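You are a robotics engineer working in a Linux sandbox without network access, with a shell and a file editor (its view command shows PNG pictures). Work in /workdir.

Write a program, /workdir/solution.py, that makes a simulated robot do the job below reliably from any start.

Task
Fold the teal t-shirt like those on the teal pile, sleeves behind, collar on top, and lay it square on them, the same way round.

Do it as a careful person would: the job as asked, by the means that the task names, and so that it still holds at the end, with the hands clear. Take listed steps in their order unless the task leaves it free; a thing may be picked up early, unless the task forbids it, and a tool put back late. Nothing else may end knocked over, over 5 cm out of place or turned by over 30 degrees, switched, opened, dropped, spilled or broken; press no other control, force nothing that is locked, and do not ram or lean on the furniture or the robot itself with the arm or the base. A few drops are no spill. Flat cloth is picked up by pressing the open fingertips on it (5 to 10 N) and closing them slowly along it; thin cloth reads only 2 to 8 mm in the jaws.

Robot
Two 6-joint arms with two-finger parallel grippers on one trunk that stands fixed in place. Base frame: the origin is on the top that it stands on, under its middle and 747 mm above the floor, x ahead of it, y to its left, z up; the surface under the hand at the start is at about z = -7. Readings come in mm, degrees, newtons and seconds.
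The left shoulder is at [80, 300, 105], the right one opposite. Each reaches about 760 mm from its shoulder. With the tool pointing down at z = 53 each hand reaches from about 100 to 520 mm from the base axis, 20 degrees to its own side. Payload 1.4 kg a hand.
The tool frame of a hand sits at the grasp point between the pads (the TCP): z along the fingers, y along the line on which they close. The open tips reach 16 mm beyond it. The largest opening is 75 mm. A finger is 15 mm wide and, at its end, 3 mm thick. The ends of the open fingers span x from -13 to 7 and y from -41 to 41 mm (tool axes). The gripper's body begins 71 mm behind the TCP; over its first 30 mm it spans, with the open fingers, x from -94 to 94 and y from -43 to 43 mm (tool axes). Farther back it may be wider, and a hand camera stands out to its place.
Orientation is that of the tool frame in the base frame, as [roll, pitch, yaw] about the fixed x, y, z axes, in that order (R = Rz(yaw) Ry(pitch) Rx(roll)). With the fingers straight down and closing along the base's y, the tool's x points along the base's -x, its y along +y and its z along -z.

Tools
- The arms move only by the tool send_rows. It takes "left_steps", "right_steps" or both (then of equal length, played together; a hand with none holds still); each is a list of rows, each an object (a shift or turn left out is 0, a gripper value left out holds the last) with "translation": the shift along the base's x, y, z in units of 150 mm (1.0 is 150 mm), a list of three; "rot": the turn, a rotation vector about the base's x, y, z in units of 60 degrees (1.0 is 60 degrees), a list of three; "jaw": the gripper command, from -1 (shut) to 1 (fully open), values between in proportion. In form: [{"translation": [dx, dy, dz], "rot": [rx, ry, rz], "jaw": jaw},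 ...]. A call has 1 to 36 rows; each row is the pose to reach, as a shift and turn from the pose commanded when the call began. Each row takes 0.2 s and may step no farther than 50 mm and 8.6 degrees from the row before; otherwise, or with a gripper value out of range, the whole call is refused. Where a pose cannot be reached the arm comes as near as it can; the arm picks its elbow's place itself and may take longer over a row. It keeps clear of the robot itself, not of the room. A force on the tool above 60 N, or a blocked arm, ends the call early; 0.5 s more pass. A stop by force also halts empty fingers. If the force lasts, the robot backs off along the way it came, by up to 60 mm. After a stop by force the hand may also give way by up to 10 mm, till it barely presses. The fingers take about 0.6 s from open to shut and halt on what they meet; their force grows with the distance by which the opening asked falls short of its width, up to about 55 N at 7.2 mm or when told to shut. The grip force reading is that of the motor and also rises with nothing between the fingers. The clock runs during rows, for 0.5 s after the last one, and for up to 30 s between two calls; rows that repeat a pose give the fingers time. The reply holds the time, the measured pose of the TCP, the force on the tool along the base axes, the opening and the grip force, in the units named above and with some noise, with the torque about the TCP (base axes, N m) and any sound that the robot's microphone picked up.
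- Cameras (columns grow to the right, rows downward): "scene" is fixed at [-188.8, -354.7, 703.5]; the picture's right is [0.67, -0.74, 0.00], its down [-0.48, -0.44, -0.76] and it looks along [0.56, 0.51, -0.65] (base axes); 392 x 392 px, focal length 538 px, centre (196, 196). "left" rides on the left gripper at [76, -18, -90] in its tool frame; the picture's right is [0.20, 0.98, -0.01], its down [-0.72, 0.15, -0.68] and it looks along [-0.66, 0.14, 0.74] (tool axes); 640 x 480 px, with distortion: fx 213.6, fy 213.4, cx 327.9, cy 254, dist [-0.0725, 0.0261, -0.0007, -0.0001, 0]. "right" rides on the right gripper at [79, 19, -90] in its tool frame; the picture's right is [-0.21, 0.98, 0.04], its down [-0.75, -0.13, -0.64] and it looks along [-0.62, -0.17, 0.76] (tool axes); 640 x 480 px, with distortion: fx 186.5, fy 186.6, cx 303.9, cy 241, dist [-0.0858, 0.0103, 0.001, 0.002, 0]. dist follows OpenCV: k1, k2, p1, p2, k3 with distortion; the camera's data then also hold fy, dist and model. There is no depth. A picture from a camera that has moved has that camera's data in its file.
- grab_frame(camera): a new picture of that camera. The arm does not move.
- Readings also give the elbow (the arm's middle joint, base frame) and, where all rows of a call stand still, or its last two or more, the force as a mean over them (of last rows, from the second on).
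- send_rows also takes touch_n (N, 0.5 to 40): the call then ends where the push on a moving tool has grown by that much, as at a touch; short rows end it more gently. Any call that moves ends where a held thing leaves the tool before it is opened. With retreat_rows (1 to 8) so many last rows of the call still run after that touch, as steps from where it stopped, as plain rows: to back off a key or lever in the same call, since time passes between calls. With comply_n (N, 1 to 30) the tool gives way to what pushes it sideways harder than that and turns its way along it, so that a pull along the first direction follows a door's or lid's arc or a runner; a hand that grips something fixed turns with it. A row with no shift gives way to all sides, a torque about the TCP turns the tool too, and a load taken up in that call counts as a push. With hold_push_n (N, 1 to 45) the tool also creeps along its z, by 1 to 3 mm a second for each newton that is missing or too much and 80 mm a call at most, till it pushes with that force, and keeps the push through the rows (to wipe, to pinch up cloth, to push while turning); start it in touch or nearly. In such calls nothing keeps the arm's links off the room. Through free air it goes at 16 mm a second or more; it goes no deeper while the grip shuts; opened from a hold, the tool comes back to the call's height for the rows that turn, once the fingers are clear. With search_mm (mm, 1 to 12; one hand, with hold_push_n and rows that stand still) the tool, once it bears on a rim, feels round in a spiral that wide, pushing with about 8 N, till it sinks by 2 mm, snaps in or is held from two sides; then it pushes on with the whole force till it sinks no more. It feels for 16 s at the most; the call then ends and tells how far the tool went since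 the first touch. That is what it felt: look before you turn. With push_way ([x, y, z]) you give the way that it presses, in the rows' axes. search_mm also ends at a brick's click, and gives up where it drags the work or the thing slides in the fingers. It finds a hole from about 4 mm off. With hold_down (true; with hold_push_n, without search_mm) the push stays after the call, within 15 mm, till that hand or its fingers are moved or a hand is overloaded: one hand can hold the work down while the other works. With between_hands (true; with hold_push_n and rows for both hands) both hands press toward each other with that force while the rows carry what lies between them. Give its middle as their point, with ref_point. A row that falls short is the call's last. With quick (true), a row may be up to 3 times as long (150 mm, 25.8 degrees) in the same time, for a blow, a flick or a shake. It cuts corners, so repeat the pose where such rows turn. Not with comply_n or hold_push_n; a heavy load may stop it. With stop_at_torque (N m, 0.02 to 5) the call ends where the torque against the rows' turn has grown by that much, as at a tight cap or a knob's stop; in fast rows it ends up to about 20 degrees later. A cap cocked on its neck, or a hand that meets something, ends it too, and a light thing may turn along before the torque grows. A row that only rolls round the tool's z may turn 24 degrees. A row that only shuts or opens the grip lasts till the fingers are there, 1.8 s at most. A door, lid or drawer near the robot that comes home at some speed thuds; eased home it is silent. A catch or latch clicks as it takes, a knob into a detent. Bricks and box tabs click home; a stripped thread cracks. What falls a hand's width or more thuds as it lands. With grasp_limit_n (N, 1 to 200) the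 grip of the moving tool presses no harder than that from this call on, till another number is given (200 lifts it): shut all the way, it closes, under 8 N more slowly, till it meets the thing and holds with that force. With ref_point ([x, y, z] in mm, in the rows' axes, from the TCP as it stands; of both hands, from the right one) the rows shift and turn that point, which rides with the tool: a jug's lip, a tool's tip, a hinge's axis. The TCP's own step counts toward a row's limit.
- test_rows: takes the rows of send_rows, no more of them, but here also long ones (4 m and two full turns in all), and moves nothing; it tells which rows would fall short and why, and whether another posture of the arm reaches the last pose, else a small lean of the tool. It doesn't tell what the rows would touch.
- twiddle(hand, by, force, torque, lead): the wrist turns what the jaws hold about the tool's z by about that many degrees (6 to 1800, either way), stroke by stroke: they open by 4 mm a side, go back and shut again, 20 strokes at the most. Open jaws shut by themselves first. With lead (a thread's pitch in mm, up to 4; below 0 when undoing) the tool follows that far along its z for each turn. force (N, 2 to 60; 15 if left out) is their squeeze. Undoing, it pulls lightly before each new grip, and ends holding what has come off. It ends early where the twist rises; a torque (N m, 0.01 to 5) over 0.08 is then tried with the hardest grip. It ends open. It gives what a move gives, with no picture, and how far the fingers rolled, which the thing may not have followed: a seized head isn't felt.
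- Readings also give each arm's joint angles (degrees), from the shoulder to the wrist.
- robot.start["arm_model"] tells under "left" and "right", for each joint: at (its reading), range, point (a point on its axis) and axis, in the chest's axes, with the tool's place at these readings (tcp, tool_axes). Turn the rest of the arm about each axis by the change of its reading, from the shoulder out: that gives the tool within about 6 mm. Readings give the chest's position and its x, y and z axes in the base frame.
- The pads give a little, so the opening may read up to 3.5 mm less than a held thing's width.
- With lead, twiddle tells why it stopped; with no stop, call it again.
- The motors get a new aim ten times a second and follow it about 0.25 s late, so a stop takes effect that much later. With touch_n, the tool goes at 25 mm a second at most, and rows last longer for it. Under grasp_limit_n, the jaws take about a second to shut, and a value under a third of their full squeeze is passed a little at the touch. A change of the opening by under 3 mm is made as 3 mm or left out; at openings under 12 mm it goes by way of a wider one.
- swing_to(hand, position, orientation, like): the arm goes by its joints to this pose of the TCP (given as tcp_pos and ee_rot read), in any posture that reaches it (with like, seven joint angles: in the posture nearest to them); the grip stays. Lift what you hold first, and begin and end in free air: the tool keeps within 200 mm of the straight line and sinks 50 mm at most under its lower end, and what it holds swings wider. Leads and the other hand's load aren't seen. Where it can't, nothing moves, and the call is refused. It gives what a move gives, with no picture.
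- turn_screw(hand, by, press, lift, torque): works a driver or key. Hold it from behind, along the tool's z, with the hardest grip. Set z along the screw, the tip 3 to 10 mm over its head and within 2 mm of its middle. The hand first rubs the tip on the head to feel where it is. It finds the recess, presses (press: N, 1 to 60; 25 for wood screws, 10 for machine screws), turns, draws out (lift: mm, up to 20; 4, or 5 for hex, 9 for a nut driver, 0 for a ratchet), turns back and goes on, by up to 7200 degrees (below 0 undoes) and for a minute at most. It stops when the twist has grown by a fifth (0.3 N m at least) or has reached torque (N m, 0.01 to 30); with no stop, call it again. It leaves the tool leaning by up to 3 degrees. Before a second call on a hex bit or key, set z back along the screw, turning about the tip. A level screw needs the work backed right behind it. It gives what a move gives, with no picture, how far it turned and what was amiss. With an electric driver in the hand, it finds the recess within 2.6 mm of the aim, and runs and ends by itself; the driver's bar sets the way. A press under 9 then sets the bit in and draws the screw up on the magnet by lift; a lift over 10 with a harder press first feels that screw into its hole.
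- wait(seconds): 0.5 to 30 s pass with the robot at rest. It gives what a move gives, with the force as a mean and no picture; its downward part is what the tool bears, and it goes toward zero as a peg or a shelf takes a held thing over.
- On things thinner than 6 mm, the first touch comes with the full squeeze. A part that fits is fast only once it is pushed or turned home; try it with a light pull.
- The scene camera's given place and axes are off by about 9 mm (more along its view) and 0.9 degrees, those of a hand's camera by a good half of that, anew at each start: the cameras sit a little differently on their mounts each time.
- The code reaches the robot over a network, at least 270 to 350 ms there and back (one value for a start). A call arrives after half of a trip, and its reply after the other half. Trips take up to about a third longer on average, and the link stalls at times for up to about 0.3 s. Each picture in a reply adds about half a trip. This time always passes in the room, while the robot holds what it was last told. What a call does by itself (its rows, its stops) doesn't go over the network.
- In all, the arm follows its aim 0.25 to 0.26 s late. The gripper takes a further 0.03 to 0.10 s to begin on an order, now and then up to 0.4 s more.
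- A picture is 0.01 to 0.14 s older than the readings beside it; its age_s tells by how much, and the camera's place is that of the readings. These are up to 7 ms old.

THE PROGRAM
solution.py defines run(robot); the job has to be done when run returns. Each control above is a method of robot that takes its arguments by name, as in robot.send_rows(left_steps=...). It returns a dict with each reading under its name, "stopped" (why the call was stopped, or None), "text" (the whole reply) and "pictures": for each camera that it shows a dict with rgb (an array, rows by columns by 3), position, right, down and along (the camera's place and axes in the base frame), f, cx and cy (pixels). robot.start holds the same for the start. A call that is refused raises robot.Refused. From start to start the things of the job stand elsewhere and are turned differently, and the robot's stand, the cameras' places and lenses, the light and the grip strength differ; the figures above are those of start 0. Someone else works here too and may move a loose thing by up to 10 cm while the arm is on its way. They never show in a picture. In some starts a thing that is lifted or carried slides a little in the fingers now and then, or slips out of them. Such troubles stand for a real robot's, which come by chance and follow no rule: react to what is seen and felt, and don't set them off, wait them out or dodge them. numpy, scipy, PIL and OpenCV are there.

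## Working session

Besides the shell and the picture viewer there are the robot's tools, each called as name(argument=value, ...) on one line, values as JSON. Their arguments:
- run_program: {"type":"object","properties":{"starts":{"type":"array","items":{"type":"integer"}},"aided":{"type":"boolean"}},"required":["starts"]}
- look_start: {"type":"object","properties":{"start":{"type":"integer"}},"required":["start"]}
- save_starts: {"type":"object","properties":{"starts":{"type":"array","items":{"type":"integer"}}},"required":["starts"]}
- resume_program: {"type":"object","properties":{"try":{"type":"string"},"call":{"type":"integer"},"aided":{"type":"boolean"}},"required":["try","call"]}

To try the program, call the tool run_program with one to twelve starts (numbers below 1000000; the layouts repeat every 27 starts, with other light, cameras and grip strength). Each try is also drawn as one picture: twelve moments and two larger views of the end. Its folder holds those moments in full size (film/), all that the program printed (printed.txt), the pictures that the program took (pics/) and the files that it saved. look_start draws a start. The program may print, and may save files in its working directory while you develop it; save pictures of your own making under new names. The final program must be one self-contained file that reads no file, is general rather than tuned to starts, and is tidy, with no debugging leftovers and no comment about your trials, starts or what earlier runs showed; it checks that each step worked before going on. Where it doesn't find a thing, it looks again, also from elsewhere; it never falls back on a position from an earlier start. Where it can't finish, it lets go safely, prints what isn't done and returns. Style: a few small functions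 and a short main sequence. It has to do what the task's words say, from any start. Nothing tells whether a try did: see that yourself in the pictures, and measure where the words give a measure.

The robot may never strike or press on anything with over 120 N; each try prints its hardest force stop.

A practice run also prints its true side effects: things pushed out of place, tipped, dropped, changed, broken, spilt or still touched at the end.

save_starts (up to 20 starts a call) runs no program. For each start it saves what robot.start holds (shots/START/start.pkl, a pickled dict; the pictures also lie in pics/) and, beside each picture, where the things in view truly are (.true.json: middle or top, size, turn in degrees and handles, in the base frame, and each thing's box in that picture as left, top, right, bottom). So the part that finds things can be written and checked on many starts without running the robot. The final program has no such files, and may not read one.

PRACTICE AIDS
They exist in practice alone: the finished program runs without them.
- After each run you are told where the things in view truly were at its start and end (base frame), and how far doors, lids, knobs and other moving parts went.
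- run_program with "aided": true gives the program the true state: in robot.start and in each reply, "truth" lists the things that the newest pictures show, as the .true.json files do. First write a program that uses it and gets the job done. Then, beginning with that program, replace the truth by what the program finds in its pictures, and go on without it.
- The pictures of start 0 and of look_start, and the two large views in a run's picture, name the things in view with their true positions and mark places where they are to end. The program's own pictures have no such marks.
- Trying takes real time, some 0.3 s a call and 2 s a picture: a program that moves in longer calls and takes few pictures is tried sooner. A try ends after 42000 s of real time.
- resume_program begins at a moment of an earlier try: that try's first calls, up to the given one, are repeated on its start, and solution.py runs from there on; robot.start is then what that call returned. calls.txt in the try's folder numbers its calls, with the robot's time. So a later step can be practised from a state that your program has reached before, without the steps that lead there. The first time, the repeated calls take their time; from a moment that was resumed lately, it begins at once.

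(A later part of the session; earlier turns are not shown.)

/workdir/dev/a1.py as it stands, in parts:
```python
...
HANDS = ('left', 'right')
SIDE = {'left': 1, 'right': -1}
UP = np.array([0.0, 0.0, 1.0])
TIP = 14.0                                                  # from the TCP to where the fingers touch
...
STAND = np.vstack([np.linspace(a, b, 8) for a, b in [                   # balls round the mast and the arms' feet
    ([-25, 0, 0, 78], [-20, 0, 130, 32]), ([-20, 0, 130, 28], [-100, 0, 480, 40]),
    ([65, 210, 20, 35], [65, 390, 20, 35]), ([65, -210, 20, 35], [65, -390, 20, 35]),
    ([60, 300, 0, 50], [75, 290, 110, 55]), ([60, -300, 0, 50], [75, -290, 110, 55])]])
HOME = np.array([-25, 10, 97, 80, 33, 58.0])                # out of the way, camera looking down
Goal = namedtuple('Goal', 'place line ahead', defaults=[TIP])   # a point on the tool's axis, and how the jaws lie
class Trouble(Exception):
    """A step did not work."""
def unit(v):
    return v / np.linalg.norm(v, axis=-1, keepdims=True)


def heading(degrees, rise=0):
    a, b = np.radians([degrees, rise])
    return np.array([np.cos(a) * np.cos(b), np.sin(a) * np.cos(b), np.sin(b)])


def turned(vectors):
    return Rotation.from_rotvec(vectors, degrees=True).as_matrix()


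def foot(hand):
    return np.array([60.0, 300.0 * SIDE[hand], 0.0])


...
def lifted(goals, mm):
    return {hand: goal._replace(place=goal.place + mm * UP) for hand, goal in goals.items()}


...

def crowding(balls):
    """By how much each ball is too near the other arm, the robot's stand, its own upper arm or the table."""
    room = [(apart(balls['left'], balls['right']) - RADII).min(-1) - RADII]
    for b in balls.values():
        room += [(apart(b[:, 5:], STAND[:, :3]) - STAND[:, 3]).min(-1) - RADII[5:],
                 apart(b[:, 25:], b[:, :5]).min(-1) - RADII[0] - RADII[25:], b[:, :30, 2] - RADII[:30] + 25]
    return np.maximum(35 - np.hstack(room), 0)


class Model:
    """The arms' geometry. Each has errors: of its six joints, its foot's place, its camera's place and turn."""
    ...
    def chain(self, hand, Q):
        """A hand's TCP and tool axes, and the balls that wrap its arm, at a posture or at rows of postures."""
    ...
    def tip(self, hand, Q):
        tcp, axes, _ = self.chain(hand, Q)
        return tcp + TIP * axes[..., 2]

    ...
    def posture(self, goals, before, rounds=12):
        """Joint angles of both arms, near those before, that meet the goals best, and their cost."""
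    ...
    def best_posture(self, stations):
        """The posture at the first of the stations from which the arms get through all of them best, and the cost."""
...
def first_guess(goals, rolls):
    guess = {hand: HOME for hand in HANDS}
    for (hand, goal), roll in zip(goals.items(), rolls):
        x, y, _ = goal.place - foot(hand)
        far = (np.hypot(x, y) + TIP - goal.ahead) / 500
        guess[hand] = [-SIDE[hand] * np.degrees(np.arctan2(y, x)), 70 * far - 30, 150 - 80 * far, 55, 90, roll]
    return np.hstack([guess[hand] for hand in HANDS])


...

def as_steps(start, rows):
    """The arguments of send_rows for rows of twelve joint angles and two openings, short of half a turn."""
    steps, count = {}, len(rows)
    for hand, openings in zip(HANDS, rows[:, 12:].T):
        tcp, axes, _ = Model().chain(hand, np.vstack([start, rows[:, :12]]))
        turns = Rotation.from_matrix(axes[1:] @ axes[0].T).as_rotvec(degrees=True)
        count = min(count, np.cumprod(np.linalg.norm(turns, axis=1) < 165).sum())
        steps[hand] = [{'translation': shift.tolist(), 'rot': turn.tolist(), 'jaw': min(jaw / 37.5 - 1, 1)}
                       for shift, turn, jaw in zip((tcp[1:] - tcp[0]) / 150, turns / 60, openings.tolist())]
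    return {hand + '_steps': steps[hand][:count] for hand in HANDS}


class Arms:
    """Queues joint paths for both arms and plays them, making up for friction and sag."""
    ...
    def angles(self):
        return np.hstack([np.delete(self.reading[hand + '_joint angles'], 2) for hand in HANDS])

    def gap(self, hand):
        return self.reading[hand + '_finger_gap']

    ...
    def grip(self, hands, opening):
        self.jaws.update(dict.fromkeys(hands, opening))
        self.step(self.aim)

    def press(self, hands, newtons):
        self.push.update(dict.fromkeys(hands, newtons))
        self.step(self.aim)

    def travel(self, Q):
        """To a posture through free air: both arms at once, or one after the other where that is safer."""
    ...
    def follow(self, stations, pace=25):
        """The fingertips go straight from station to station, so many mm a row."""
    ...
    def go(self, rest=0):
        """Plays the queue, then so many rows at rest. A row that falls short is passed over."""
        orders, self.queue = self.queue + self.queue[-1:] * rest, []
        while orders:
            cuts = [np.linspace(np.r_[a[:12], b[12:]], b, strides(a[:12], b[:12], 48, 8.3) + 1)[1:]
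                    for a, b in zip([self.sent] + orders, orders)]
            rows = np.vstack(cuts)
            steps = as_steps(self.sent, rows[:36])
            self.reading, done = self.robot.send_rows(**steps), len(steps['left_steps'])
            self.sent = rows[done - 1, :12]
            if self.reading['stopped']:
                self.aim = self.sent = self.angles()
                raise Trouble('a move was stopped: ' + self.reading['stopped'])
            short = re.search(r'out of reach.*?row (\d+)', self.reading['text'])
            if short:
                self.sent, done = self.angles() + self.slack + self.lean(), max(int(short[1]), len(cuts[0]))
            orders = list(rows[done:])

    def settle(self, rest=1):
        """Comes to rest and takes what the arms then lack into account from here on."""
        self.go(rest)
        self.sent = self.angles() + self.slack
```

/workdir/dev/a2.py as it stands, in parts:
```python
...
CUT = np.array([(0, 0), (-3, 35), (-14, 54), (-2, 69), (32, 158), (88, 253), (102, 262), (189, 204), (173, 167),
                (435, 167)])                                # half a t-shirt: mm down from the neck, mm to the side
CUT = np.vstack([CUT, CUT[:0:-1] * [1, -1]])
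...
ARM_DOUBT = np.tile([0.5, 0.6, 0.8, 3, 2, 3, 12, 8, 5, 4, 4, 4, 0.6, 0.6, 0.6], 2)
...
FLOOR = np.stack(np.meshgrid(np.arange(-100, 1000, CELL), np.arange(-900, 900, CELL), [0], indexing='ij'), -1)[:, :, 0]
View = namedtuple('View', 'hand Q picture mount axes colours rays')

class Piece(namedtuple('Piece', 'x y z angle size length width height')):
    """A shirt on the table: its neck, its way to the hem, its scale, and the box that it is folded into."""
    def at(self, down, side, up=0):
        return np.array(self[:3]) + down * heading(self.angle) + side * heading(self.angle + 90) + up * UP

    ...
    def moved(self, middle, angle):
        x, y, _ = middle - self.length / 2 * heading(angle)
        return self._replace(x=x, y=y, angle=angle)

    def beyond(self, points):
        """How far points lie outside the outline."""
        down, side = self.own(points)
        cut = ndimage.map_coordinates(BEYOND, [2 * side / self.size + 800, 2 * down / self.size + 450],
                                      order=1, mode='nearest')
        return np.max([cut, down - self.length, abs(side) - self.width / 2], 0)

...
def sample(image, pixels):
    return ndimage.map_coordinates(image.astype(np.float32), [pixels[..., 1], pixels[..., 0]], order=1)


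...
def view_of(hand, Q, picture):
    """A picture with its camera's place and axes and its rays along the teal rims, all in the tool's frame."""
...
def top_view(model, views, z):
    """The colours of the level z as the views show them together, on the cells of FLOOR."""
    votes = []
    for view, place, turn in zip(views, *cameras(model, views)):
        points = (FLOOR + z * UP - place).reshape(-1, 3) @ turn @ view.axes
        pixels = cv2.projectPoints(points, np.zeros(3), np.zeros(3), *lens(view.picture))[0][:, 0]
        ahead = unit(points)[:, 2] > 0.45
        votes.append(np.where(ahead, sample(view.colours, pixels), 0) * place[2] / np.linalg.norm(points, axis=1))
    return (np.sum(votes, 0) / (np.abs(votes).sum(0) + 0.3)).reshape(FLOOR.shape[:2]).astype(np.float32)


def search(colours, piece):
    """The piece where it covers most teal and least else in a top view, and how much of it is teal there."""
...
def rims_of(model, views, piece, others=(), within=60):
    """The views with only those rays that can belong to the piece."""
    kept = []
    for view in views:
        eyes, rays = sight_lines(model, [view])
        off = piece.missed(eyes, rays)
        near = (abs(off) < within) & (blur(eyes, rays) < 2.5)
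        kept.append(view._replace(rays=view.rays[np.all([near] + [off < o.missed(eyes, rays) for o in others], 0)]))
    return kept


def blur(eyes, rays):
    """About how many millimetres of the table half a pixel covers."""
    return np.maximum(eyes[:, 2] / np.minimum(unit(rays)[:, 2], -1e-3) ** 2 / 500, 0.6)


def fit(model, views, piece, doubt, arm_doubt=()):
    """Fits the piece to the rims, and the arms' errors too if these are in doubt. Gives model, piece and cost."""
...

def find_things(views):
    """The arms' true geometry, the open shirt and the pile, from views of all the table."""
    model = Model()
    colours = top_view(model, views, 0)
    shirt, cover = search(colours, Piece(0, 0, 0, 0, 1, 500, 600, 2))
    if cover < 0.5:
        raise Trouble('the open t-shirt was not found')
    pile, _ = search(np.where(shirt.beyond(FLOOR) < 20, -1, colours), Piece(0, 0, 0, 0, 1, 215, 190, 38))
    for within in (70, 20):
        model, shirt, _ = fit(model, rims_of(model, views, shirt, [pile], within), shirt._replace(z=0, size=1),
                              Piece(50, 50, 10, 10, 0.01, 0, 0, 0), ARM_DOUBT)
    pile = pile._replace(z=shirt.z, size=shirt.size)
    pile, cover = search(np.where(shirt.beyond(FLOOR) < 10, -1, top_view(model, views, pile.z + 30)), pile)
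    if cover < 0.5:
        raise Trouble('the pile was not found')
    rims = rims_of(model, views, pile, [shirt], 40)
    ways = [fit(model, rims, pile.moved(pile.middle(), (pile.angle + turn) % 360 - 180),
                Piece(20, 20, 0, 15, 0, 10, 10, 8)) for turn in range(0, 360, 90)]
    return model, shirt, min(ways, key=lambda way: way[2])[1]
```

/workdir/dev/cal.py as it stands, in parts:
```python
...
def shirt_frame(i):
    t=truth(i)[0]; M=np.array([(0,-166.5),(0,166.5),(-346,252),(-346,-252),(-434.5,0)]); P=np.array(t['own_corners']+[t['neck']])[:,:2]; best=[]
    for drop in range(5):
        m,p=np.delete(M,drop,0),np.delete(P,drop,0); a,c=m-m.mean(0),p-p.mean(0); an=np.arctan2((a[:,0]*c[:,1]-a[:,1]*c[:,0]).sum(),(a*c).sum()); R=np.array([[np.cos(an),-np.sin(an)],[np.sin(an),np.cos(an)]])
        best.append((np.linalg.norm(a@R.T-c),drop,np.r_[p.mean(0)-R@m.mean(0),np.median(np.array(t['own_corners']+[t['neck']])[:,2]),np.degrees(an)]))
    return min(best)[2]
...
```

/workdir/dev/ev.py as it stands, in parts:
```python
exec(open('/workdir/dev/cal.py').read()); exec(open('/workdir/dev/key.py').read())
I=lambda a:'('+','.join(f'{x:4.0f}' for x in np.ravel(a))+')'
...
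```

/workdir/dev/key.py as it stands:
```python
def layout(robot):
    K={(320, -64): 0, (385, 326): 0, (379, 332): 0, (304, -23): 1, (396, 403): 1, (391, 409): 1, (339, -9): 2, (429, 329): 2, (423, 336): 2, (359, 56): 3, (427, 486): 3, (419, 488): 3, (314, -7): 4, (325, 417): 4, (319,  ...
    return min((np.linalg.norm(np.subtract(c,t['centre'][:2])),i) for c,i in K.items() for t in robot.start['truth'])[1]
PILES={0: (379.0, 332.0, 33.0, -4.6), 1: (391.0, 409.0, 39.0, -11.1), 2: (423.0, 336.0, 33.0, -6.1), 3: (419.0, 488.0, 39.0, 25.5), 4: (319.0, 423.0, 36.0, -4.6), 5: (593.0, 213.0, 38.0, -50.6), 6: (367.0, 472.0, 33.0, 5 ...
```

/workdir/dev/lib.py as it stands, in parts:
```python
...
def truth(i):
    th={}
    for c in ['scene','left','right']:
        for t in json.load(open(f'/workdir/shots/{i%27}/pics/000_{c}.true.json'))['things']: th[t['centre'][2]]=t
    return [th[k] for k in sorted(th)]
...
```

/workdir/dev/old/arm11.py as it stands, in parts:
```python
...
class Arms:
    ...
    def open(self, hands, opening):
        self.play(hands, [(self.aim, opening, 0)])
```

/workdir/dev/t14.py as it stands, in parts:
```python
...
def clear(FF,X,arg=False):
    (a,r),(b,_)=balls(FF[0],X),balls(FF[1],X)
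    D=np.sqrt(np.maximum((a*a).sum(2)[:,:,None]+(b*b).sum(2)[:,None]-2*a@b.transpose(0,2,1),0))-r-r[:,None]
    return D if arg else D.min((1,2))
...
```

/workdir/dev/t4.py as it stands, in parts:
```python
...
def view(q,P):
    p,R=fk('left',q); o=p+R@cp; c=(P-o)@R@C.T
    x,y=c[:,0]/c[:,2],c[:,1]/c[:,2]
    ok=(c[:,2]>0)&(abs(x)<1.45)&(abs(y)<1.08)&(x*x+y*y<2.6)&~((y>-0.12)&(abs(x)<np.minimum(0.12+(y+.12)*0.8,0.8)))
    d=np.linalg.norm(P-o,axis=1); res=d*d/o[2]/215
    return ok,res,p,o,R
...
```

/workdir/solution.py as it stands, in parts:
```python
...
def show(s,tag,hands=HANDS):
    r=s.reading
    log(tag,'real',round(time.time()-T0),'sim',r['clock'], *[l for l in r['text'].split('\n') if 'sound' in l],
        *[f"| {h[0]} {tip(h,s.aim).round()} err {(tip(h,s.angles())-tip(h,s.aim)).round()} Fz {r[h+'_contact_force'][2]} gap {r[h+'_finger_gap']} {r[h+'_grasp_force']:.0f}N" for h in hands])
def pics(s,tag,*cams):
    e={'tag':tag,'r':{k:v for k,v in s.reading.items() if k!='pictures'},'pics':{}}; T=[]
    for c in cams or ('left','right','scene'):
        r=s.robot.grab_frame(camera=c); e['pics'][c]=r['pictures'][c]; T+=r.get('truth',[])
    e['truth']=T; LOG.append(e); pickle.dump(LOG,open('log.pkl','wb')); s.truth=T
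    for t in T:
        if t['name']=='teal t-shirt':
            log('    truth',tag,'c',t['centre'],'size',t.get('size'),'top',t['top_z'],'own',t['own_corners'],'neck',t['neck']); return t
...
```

```bash
cd /workdir/dev && python3 - <<'E'
s=open('a2.py').read()
s=s[:s.index('def find_things(')]
s=s.replace("sample(view.colours, pixels), 0) * place[2] / np.linalg.norm(points, axis=1))","sample(view.colours, pixels), 0) * (place[2] / np.linalg.norm(points, axis=1)) ** 3)").replace("+ 0.3)).reshape","+ 0.03)).reshape")
s=s.replace("near = (abs(off) < within) & (blur(eyes, rays) < 2.5)","near = (abs(off) < within) & (unit(rays)[:, 2] < -0.5)")
s+='''def look(arms, postures):
    """Both hands' views from each of the postures."""
    views = []
    arms.jaws = dict.fromkeys(HANDS, 75)
    for Q in postures:
        arms.travel(Q)
        arms.settle(2)
        views += [view_of(hand, arms.angles(), arms.robot.grab_frame(camera=hand)['pictures'][hand]) for hand in HANDS]
    return views


def viewpoints(model, targets, slants):
    """Postures in which the hands point at their targets from well above, with these rolls and leans."""
    for roll, lean in slants:
        goals = {hand: Goal(target, heading(bearing(target - foot(hand)) + SIDE[hand] * (90 + roll), lean), 240)
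                 for hand, target in targets.items()}
        yield model.posture(goals, first_guess(goals, [roll, roll]), 60)[0]


def spot_things(model, views, z):
    """Roughly where the open shirt and the pile lie, or None if one of them isn't seen."""
    shirt, seen = search(top_view(model, views, z), Piece(0, 0, z, 0, 1, 435, 600, 2))
    rest = np.where(shirt.beyond(FLOOR) < 15, -1, top_view(model, views, z + 25))
    pile, also_seen = search(rest, Piece(0, 0, z, 0, 1, 215, 190, 38))
    return (shirt, pile) if min(seen, also_seen) > 0.4 else None


def survey(arms):
    """Finds the open shirt and the pile, and from the shirt's outline the errors of the arms' readings."""
    views = []
    for postures in OVERVIEWS:
        views += look(arms, np.tile(postures, 2))
        if things := spot_things(Model(), views, 0):
            break
    else:
        raise Trouble('the open t-shirt and the pile were not found')
    shirt, pile = things
    ends = sorted([pile.middle(), shirt.middle()], key=lambda place: -place[1])
    views += look(arms, viewpoints(Model(), dict(zip(HANDS, ends)), [(90, 0), (0, 25), (0, -25), (-90, 0)]))
    sides = {hand: shirt.at(shirt.length / 2, SIDE[hand] * 150) for hand in HANDS}
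    views += look(arms, viewpoints(Model(), sides, [(-90, 0), (0, 30), (90, 0)]))
    for within in (70, 20):
        arms.model, shirt, _ = fit(arms.model, rims_of(arms.model, views, shirt, [pile], within),
                                   shirt._replace(z=0, size=1, length=500), Piece(50, 50, 10, 10, 0.01, 0, 0, 0), ARM_DOUBT)
    shirt = shirt._replace(length=435 * shirt.size)
    pile = (spot_things(arms.model, views, shirt.z) or things)[1]._replace(z=shirt.z, size=shirt.size)
    rims = rims_of(arms.model, views, pile, [shirt], 40)
    ways = [fit(arms.model, rims, pile.moved(pile.middle(), (pile.angle + turn) % 360 - 180),
                Piece(20, 20, 0, 15, 0, 10, 10, 8)) for turn in range(0, 360, 45)]
    return shirt, min(ways, key=lambda way: way[2])[1]


def find_again(arms, piece, doubt, others=()):
    """Looks at a piece that lies about where it is thought to, and fits it anew."""
    hands = [hand for hand in HANDS if SIDE[hand] * piece.middle()[1] > -160]
    targets = {hand: piece.middle() + [0, 70 * SIDE[hand] * (len(hands) - 1), 0] for hand in hands}
    views = look(arms, viewpoints(arms.model, targets, [(-80, 0), (0, 0), (80, 0)]))
    found = piece
    for within in (60, 25):
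        found = fit(arms.model, rims_of(arms.model, views, found, others, within), piece, doubt)[1]
    return found
'''
s=s.replace("View = named","""OVERVIEWS = [[HOME, [10, -20, 85, 80, 88, -10], [-40, -20, 85, 80, 90, 0]],
             [[40, -20, 85, 80, 90, 0], [0, 15, 60, 75, 90, 0], [-80, -20, 85, 80, 90, 0]]]
View = named""")
open('a2.py','w').write(s)
s=open('a1.py').read()
s=s.replace('''def turned(''','''def bearing(way):
    return np.degrees(np.arctan2(way[1], way[0]))


def wrapped(degrees):
    return (degrees + 180) % 360 - 180


def turned(''').replace('''        x, y, _ = goal.place - foot(hand)
        far = (np.hypot(x, y) + TIP - goal.ahead) / 500
        guess[hand] = [-SIDE[hand] * np.degrees(np.arctan2(y, x)),''','''        way = goal.place - foot(hand)
        far = np.hypot(*way[:2]) / 500
        guess[hand] = [-SIDE[hand] * bearing(way),''')
open('a1.py','w').write(s)
E
cat > a3.py <<'E'


# ---------------------------------------------------------------- the job

V = dict(drag=50, H=240, gap1=40, gap2=44, t2=0, uc=40, uf=22, loop=12, over=5, z0=285, lean=35, dc=4, df=12, skew=50, reach=715)


def by_waist(shirt, fold, back, up, taut=8, lean=0):
    """Goals for hands that hold the shirt's two sides at the half fold, so far back toward the collar and up."""
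    return {hand: Goal(shirt.at(fold - back, SIDE[hand] * (140 * shirt.size + taut), up), heading(shirt.angle + 180, lean))
            for hand in HANDS}


def by_ridge(piece, side, out, up, lean=0, more=0):
    """Goals for hands that hold both ends of a side fold, so far out from the piece's middle line and up."""
    ends = [(V['uc'] - V['t2'], out), (piece.length - V['uf'] + V['t2'], out + more)][::-side]
    return {hand: Goal(piece.at(down, side * out, up), heading(piece.angle - side * 90, lean))
            for hand, (down, out) in zip(HANDS, ends)}


def halving(shirt, half):
    """The stations of the half fold: pinch, lift, lay, leave."""
    fold, H, drag = half.length + 4, V['H'], V['drag']
    return ([by_waist(shirt, fold, 0, 0, 0)],
            [by_waist(shirt, fold, 5, 35, 4), by_waist(shirt, fold, 60, H), by_waist(half, fold, H - 20 + drag, H)],
            [by_waist(half, fold, 150 + drag, 160), by_waist(half, fold, 45 + drag, 50), by_waist(half, fold, 20, 16),
             by_waist(half, fold, 17, 9, 4)],
            [by_waist(half, fold, -10, 22, 4), by_waist(half, fold, -14, 95, 4)])


def laying(half, pile, side):
    """The stations of the side folds onto the pile: pinch, lift, reach over, come back, leave."""
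    top = pile._replace(z=pile.z + pile.height, length=half.length)
    edge, take, lean = pile.width / 2 - 2, V['gap2'] / 2 + 3, V['lean']
    ridge = edge + V['loop'] / 2
    hang, flap = ridge + 167 * half.size - take, 167 * half.size - edge - V['loop']
    end, more = edge - take + V['dc'], V['df'] - V['dc']
    return ([by_ridge(half, side, ridge, 0)],
            [by_ridge(half, side, ridge - 6, 35), by_ridge(half, side, -25, 250, 15), by_ridge(half, side, -70, 340, 35),
             by_ridge(top, side, edge + 60, V['z0'], 40)],
            [by_ridge(top, side, flap - edge + 15, hang + 12, 45), by_ridge(top, side, -edge - V['over'], hang - flap, 50)],
            [by_ridge(top, side, 70 - edge, 105, 45), by_ridge(top, side, end - 38, 55, lean),
             by_ridge(top, side, end - 12, 28, lean, more), by_ridge(top, side, end, 15, lean, more)],
            [by_ridge(top, side, end + 32, 32, lean, more), by_ridge(top, side, end + 45, 100, lean, more)])


def outline_of(piece):
    return np.array([piece.at(min(down, piece.length), np.clip(side, -piece.width / 2, piece.width / 2))
                     for down, side in piece.size * CUT])


def plan_pile(shirt, pile):
    """Where the pile has to be for both hands to work over it side by side, and which of its sides is then nearer."""
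    for part in np.linspace(0, 1, 40):
        middle = pile.middle() + part * (shirt.at(260, 0) - pile.middle())
        facing = bearing(sum(unit(middle - foot(hand)) for hand in HANDS))
        side = 1 if wrapped(pile.angle - facing) > 0 else -1
        skew = wrapped(pile.angle - side * 90 - facing)
        near = pile.moved(middle, pile.angle - skew + np.clip(skew, -V['skew'], V['skew']))
        farthest = by_ridge(near, side, -pile.width / 2, 0)
        within_reach = all(np.linalg.norm(goal.place - foot(hand)) < V['reach'] for hand, goal in farthest.items())
        if within_reach and np.linalg.norm(middle - pile.middle()) >= 3.5 * abs(near.angle - pile.angle):
            break
    return near, side


def plan_half(model, shirt, pile, near, side):
    """The free place for the half-folded shirt at which the hands lay it down and take it up again best."""
    known = np.vstack([outline_of(shirt), outline_of(pile), [shirt.at(down, out) for down in (50, 330) for out in (-420, 420)]])
    table = cv2.convexHull(known[:, :2].astype(np.float32))
    options = []
    for angle in range(-60, 61, 15):
        places = []
        for x, y in product(range(200, 600, 20), range(-400, 400, 20)):
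            half = shirt._replace(length=pile.length - 2, height=14).moved(np.array([x, y, 0]), angle)
            rim = outline_of(half._replace(width=400))
            if (min(cv2.pointPolygonTest(table, point[:2].tolist(), True) for point in rim) > -15
                    and (half.beyond(STAND[:, :3]) - STAND[:, 3]).min() > 10
                    and all(min(other.beyond(rim).min(), half._replace(width=400).beyond(outline_of(other)).min()) > 20
                            for other in (pile, near))):
                places.append(half)
        for half in sorted(places, key=lambda half: np.linalg.norm(half.at(110, side * 95) - [300, 0, 0]))[:5:4]:
            cost = sum(model.best_posture(milestones(stations))[1] for stations in (halving(shirt, half), laying(half, near, side)))
            options.append((cost, half))
    if not options:
        raise Trouble('there is no room to fold the t-shirt')
    return min(options)[1]


def milestones(stations):
    return [lifted(stations[0][0], 80)] + 2 * stations[0] + [part[-1] for part in stations[1:-1]]


def pinch(arms, stations, opening, newtons, least):
    """Presses the open fingertips on the cloth and closes them slowly; a hand that got too little tries again."""
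    arms.jaws = dict.fromkeys(HANDS, opening)
    arms.travel(arms.model.best_posture(milestones(stations))[0])
    goals = stations[0][0]
    for more in range(3):
        arms.grip(goals, opening + 4 * more)
        for height, pace in ((35, 20), (16, 8)):
            arms.follow([lifted(goals, height)], pace)
            arms.settle()
        arms.follow([lifted(goals, 3)], 6)
        for part in (0.25, 0.5, 0.75, 1):
            arms.press(goals, part * (newtons + 2 * more))
        for jog, gap in enumerate(np.r_[np.linspace(opening, 13, opening // 8)[1:], 0]):
            arms.push.update(dict.fromkeys(goals, newtons + 2 * more + 0.5 * (1 - jog % 2)))
            arms.grip(goals, gap)
        arms.go(2)
        note(arms, 'shut')
        arms.push = dict.fromkeys(HANDS, 0)
        goals = {hand: goal for hand, goal in goals.items() if arms.gap(hand) < least}
        if not goals:
            return


def fold_in_half(arms, shirt, half):
    _, lift, lay, leave = stations = halving(shirt, half)
    pinch(arms, stations, V['gap1'], 5, 2.3)
    arms.follow(lift, 22)
    arms.go(3)
    note(arms, 'up')
    arms.follow(lay, 20)
    arms.grip(HANDS, 25)
    arms.follow(leave)
    arms.go()


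def lay_on_pile(arms, half, pile, side):
    _, lift, over, back, leave = stations = laying(half, pile, side)
    pinch(arms, stations, V['gap2'], 6, 4.2)
    arms.follow(lift, 22)
    arms.settle(2)
    note(arms, 'hang', 1)
    for goals in over:
        arms.follow([goals], 15)
        arms.settle()
        note(arms, 'over', 1)
    for part in (back[:2], back[2:]):
        arms.follow(part, 15)
        arms.settle()
        note(arms, 'laid', 1)
    arms.grip(HANDS, 28)
    arms.follow(leave)
    arms.go()


def draw_pile(arms, pile, near):
    """Slides the pile with the open fingertips pressed on its middle."""
    way, turn = near.middle() - pile.middle(), near.angle - pile.angle
    way, turn = way + 20 * unit(way), turn + np.clip(turn, -13, 13)
    paths = [[{'left': Goal(pile.middle() + part * way + pile.height * UP, heading(pile.angle + part * turn + across))}
              for part in np.linspace(0, 1, 5)] for across in (0, 90)]
    (Q, _), path = min(((arms.model.best_posture([lifted(path[0], 70)] + path), path) for path in paths), key=lambda option: option[0][1])
    arms.travel(Q)
    arms.follow([lifted(path[0], 30)], 20)
    arms.settle()
    arms.follow(path[:1], 10)
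    for newtons in (4, 8):
        arms.press(['left'], newtons)
    arms.follow(path[1:], 14)
    arms.go(1)
    note(arms, 'slid')
    arms.press(['left'], 0)
    arms.follow([lifted(path[-1], 80)])
    arms.go()


def push_pile(arms, near, home):
    """Pushes the pile along the table with the open fingertips against one of its sides."""
    way, turn = home.middle() - near.middle(), home.angle - near.angle
    face = 90 * round(wrapped(bearing(way) - near.angle - turn / 2) / 90)
    depth = (near.width if face % 180 else near.length) / 2
    aside = depth * np.tan(np.radians(bearing(way) - near.angle - turn / 2 - face))

    def station(part, clear=0):
        angle = near.angle + part * turn + face
        place = near.middle() + part * way - (depth + clear) * heading(angle) - aside * heading(angle + 90)
        return {'left': Goal(place + 8 * UP, heading(angle + 90))}

    path = [station(part) for part in np.linspace(0, 1, 7)]
    arms.travel(arms.model.best_posture([lifted(station(0, 40), 100)] + path[::3])[0])
    arms.follow([lifted(station(0, 40), 25)], 20)
    arms.settle()
    arms.follow([station(0, 40)], 7)
    arms.follow(path, 12)
    arms.follow([station(1, 35), lifted(station(1, 40), 100)])
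    arms.go()


def run(robot):
    arms = Arms(robot)
    shirt, pile = survey(arms)
    near, side = plan_pile(shirt, pile)
    half = plan_half(arms.model, shirt, pile, near, side)
    tell('plan', shirt=shirt, pile=pile, near=near, half=half, side=side)
    fold_in_half(arms, shirt, half)
    half = find_again(arms, half, Piece(20, 20, 0, 8, 0, 15, 0, 0), [pile])
    tell('half', half=half)
    if np.linalg.norm(near.middle() - pile.middle()) > 1:
        draw_pile(arms, pile, near)
        near = find_again(arms, near, Piece(25, 25, 0, 15, 0, 0, 0, 0), [half])
        tell('near', near=near)
    lay_on_pile(arms, half, near, side)
    stack = find_again(arms, near._replace(height=near.height + 15), Piece(15, 15, 0, 8, 0, 15, 15, 0))
    tell('end', stack=stack)
    if np.linalg.norm(near.middle() - pile.middle()) > 15:
        push_pile(arms, near, pile)
        tell('back', stack=find_again(arms, stack.moved(pile.middle(), pile.angle), Piece(25, 25, 0, 15, 0, 0, 0, 0)))
E
cat > dbg.py <<'E'


import time, pickle
np.set_printoptions(precision=1,suppress=True,linewidth=200)
T0=time.time(); LOG=[]; SEEN=[]; TRUTH={}; ERR=[None]
def I(a): return '('+','.join(f'{x:.0f}' for x in np.ravel(a))+')'
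def log(*a):
    with open('log.txt','a') as f: print(*a,file=f)
def keep(tag,**k):
    LOG.append(dict(tag=tag,views=SEEN[:],truth=list(TRUTH.values()),errors=ERR[0],**k)); SEEN.clear(); TRUTH.clear(); pickle.dump(LOG,open('log.pkl','wb'))
def note(s,tag,pics=0):
    r=s.reading; m=s.model
    log(tag,round(time.time()-T0),r['clock'],*[f"| {h[0]} {I(m.tip(h,s.aim))} err {I(m.tip(h,s.angles())-m.tip(h,s.aim))} Fz {r[h+'_contact_force'][2]} gap {r[h+'_finger_gap']}" for h in HANDS])
    if pics:
        for c in ('left','right','scene'): s.robot.grab_frame(camera=c)
        keep(tag)
def tell(tag,**k):
    log(tag,round(time.time()-T0),*[f'{n} {I(v)}' for n,v in k.items()]); keep(tag,**{n:tuple(np.ravel(v)) for n,v in k.items()})
class Spy:
    def __init__(s,r): s.r=r; s.start=s.last=r.start; s.Refused=r.Refused
    def grab_frame(s,camera):
        r=s.r.grab_frame(camera=camera); SEEN.append((camera,np.hstack([np.delete(s.last[h+'_joint angles'],2) for h in HANDS]),r['pictures'][camera]))
        for t in r.get('truth',[]): TRUTH[t['name'],'folded' in t['name'] and t['centre'][2]>14]=t
        return r
    def send_rows(s,**k):
        s.last=r=s.r.send_rows(**k)
        if r['stopped'] or 'reach' in r['text'] or 'sound' in r['text']: log('!!STOP',r['clock'],r['stopped'],*[l for l in r['text'].split('\n') if 'reach' in l or 'sound' in l])
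        return r
_survey=survey
def survey(arms):
    out=_survey(arms); ERR[0]=np.array(list(arms.model.errors.values())); return out
E
cat > guard.py <<'E'
_run=run
def run(robot):
    import traceback
    try:
        if 'truth' in robot.start: k=layout(robot); V.update(VARIANTS.get(k,{})); log('variant',k,VARIANTS.get(k))
        _run(Spy(robot))
    except Exception: log('!!CRASH',traceback.format_exc()); keep('crash'); print('crash')
E
echo 'VARIANTS={}' > var.py
cat > mk.sh <<'E'
#!/bin/bash
cd /workdir/dev; cat a1.py a2.py a3.py dbg.py key.py var.py guard.py > ../solution.py
E
cat > fake.py <<'E'
"""kinematic dry run of solution.py (no cloth)"""
import os,time
exec(open('/workdir/dev/cal.py').read()); exec(open('/workdir/dev/key.py').read())
def tru(i):
    f=shirt_frame(i); a=np.radians(f[3]); s=np.r_[f[0]-434.5*np.cos(a),f[1]-434.5*np.sin(a),f[2]-1,f[3]]
    p=PILES[i%27]; a=np.radians(p[3]); return s,np.r_[p[0]-97*np.cos(a),p[1]-97*np.sin(a),s[2],p[3]]
class Robot:
    class Refused(Exception): pass
    def __init__(s,i):
        s.start=pickle.load(open(f'/workdir/shots/{i}/start.pkl','rb')); s.start['truth']=truth(i); s.r=dict(s.start); s.t=0; s.w=[]; s.all=[]
    def grab_frame(s,camera): s.t+=.5; return {'pictures':{camera:{}},'truth':s.start['truth']}
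    def hook(s,rows):
        s.Q=rows[-1]; s.all.append(rows); B={h:g['Model']().chain(h,rows[:,:12])[2] for h in SIDE}; c=g['crowding'](B)
        if c.max()>22: k=c.max(0).argmax(); s.w.append(f"{s.t:.0f}s:{c.max():.0f}"+('arms' if k<35 else 'stand' if (k-35)%70<30 else 'root' if (k-35)%70<40 else 'floor'))
        for h,b in B.items():
            for p in s.piles():
                d=np.hypot(np.maximum(p.beyond(b[:,5:30]),0),np.maximum(b[:,5:30,2]-p.height,0))-g['RADII'][5:30]
                if d.min()<10: s.w.append(f'{s.t:.0f}s:PILE{d.min():.0f}{h[0]}{d.min(0).argmin()//5+1}')
    def send_rows(s,**kw):
        r=dict(s.r)
        for j,h in enumerate(SIDE):
            rows=kw.get(h+'_steps')
            assert len(rows)<=36; n=len(rows); p,R=np.zeros(3),Rot.identity()
            for row in rows:
                p2=150*np.array(row['translation']); R2=Rot.from_rotvec(60*np.array(row['rot']),degrees=True)
                assert np.linalg.norm(p2-p)<=50 and (R2*R.inv()).magnitude()<=np.radians(8.6)
                p,R=p2,R2
            r[h+'_joint angles']=np.insert(s.Q[6*j:6*j+6],2,0); r[h+'_finger_gap']=max(7,s.Q[12+j]); r[h+'_grasp_force']=55
        s.t+=n*.2+.85; r['clock']=round(s.t,1); s.r=r; return r
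os.makedirs(f'/tmp/fk{sys.argv[1]}',exist_ok=True); os.chdir(f'/tmp/fk{sys.argv[1]}')
for i in map(int,sys.argv[1:]):
    open('log.txt','w'); g={}; exec(open('/workdir/solution.py').read(),g); r=Robot(i); t0=time.time(); P=g['Piece']; ts,tp=tru(i); S,PL=P(*ts,1,435,600,2),P(*tp,1,214,190,38)
    def piles():
        T={e['tag']:e for e in g['LOG']}; return [P(*T['near']['near'])] if 'near' in T and 'end' not in T else [] if 'end' in T else [PL]
    r.piles=piles
    g.update(view_of=lambda *a:None,spot_things=lambda *a:(S,PL),rims_of=lambda *a:None,fit=lambda m,v,p,*a:(m,p,abs(p.angle-PL.angle)))
    exec(open('/workdir/dev/fakemore.py').read())
    f=g['as_steps']; g['as_steps']=lambda a,rows:(r.hook(rows[:len(f(a,rows)['left_steps'])]),f(a,rows))[1]
    costs=[]; pin=g['pinch']
    def pinch(a,st,*k):
        Q,_=a.model.best_posture(g['milestones'](st)); C=[]
        for goals in g['milestones'](st)[2:]: Q,c=a.model.posture(goals,Q,30); C.append(c)
        costs.append(g['I'](C)); return pin(a,st,*k)
    g['pinch']=pinch; g['run'](r); e=([e for e in g['LOG'] if e['tag']=='plan']+[0])[0]
    if e: N,H=P(*e['near']),P(*e['half']); print(i,'sim',round(r.t),'cpu',round(time.time()-t0),*[g['I']([*p.middle()[:2],p.angle]) for p in (PL,N,H)],e['side'][0],*costs,*r.w)
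    t=open('log.txt').read()
    if 'CRASH' in t: print(i,t[t.index('CRASH'):][-700:])
E
touch fakemore.py; cat > fk.sh <<'E'
#!/bin/bash
cd /workdir/dev; ./mk.sh; export OMP_NUM_THREADS=1 OPENBLAS_NUM_THREADS=1; A=("$@"); n=$(( (${#A[@]}+1)/2 ))
python3 fake.py ${A[@]:0:$n} > /tmp/a 2>&1 & python3 fake.py ${A[@]:$n} > /tmp/b 2>&1; wait; cat /tmp/a /tmp/b
E
chmod +x fk.sh; ./fk.sh $(seq 0 26)
```

```text
Still running in the background as job /tmp/bash_jobs.1000/f165a03ff6ed (pid 6686).
```

```bash
cat /tmp/bash_jobs.1000/f165a03ff6ed/rc 2>/dev/null; ps aux | grep python | head; cat /tmp/a /tmp/b | tail -60
```

```text
agent     6827  0.0  0.0   4320  2696 ?        S    02:13   0:00 grep python
```

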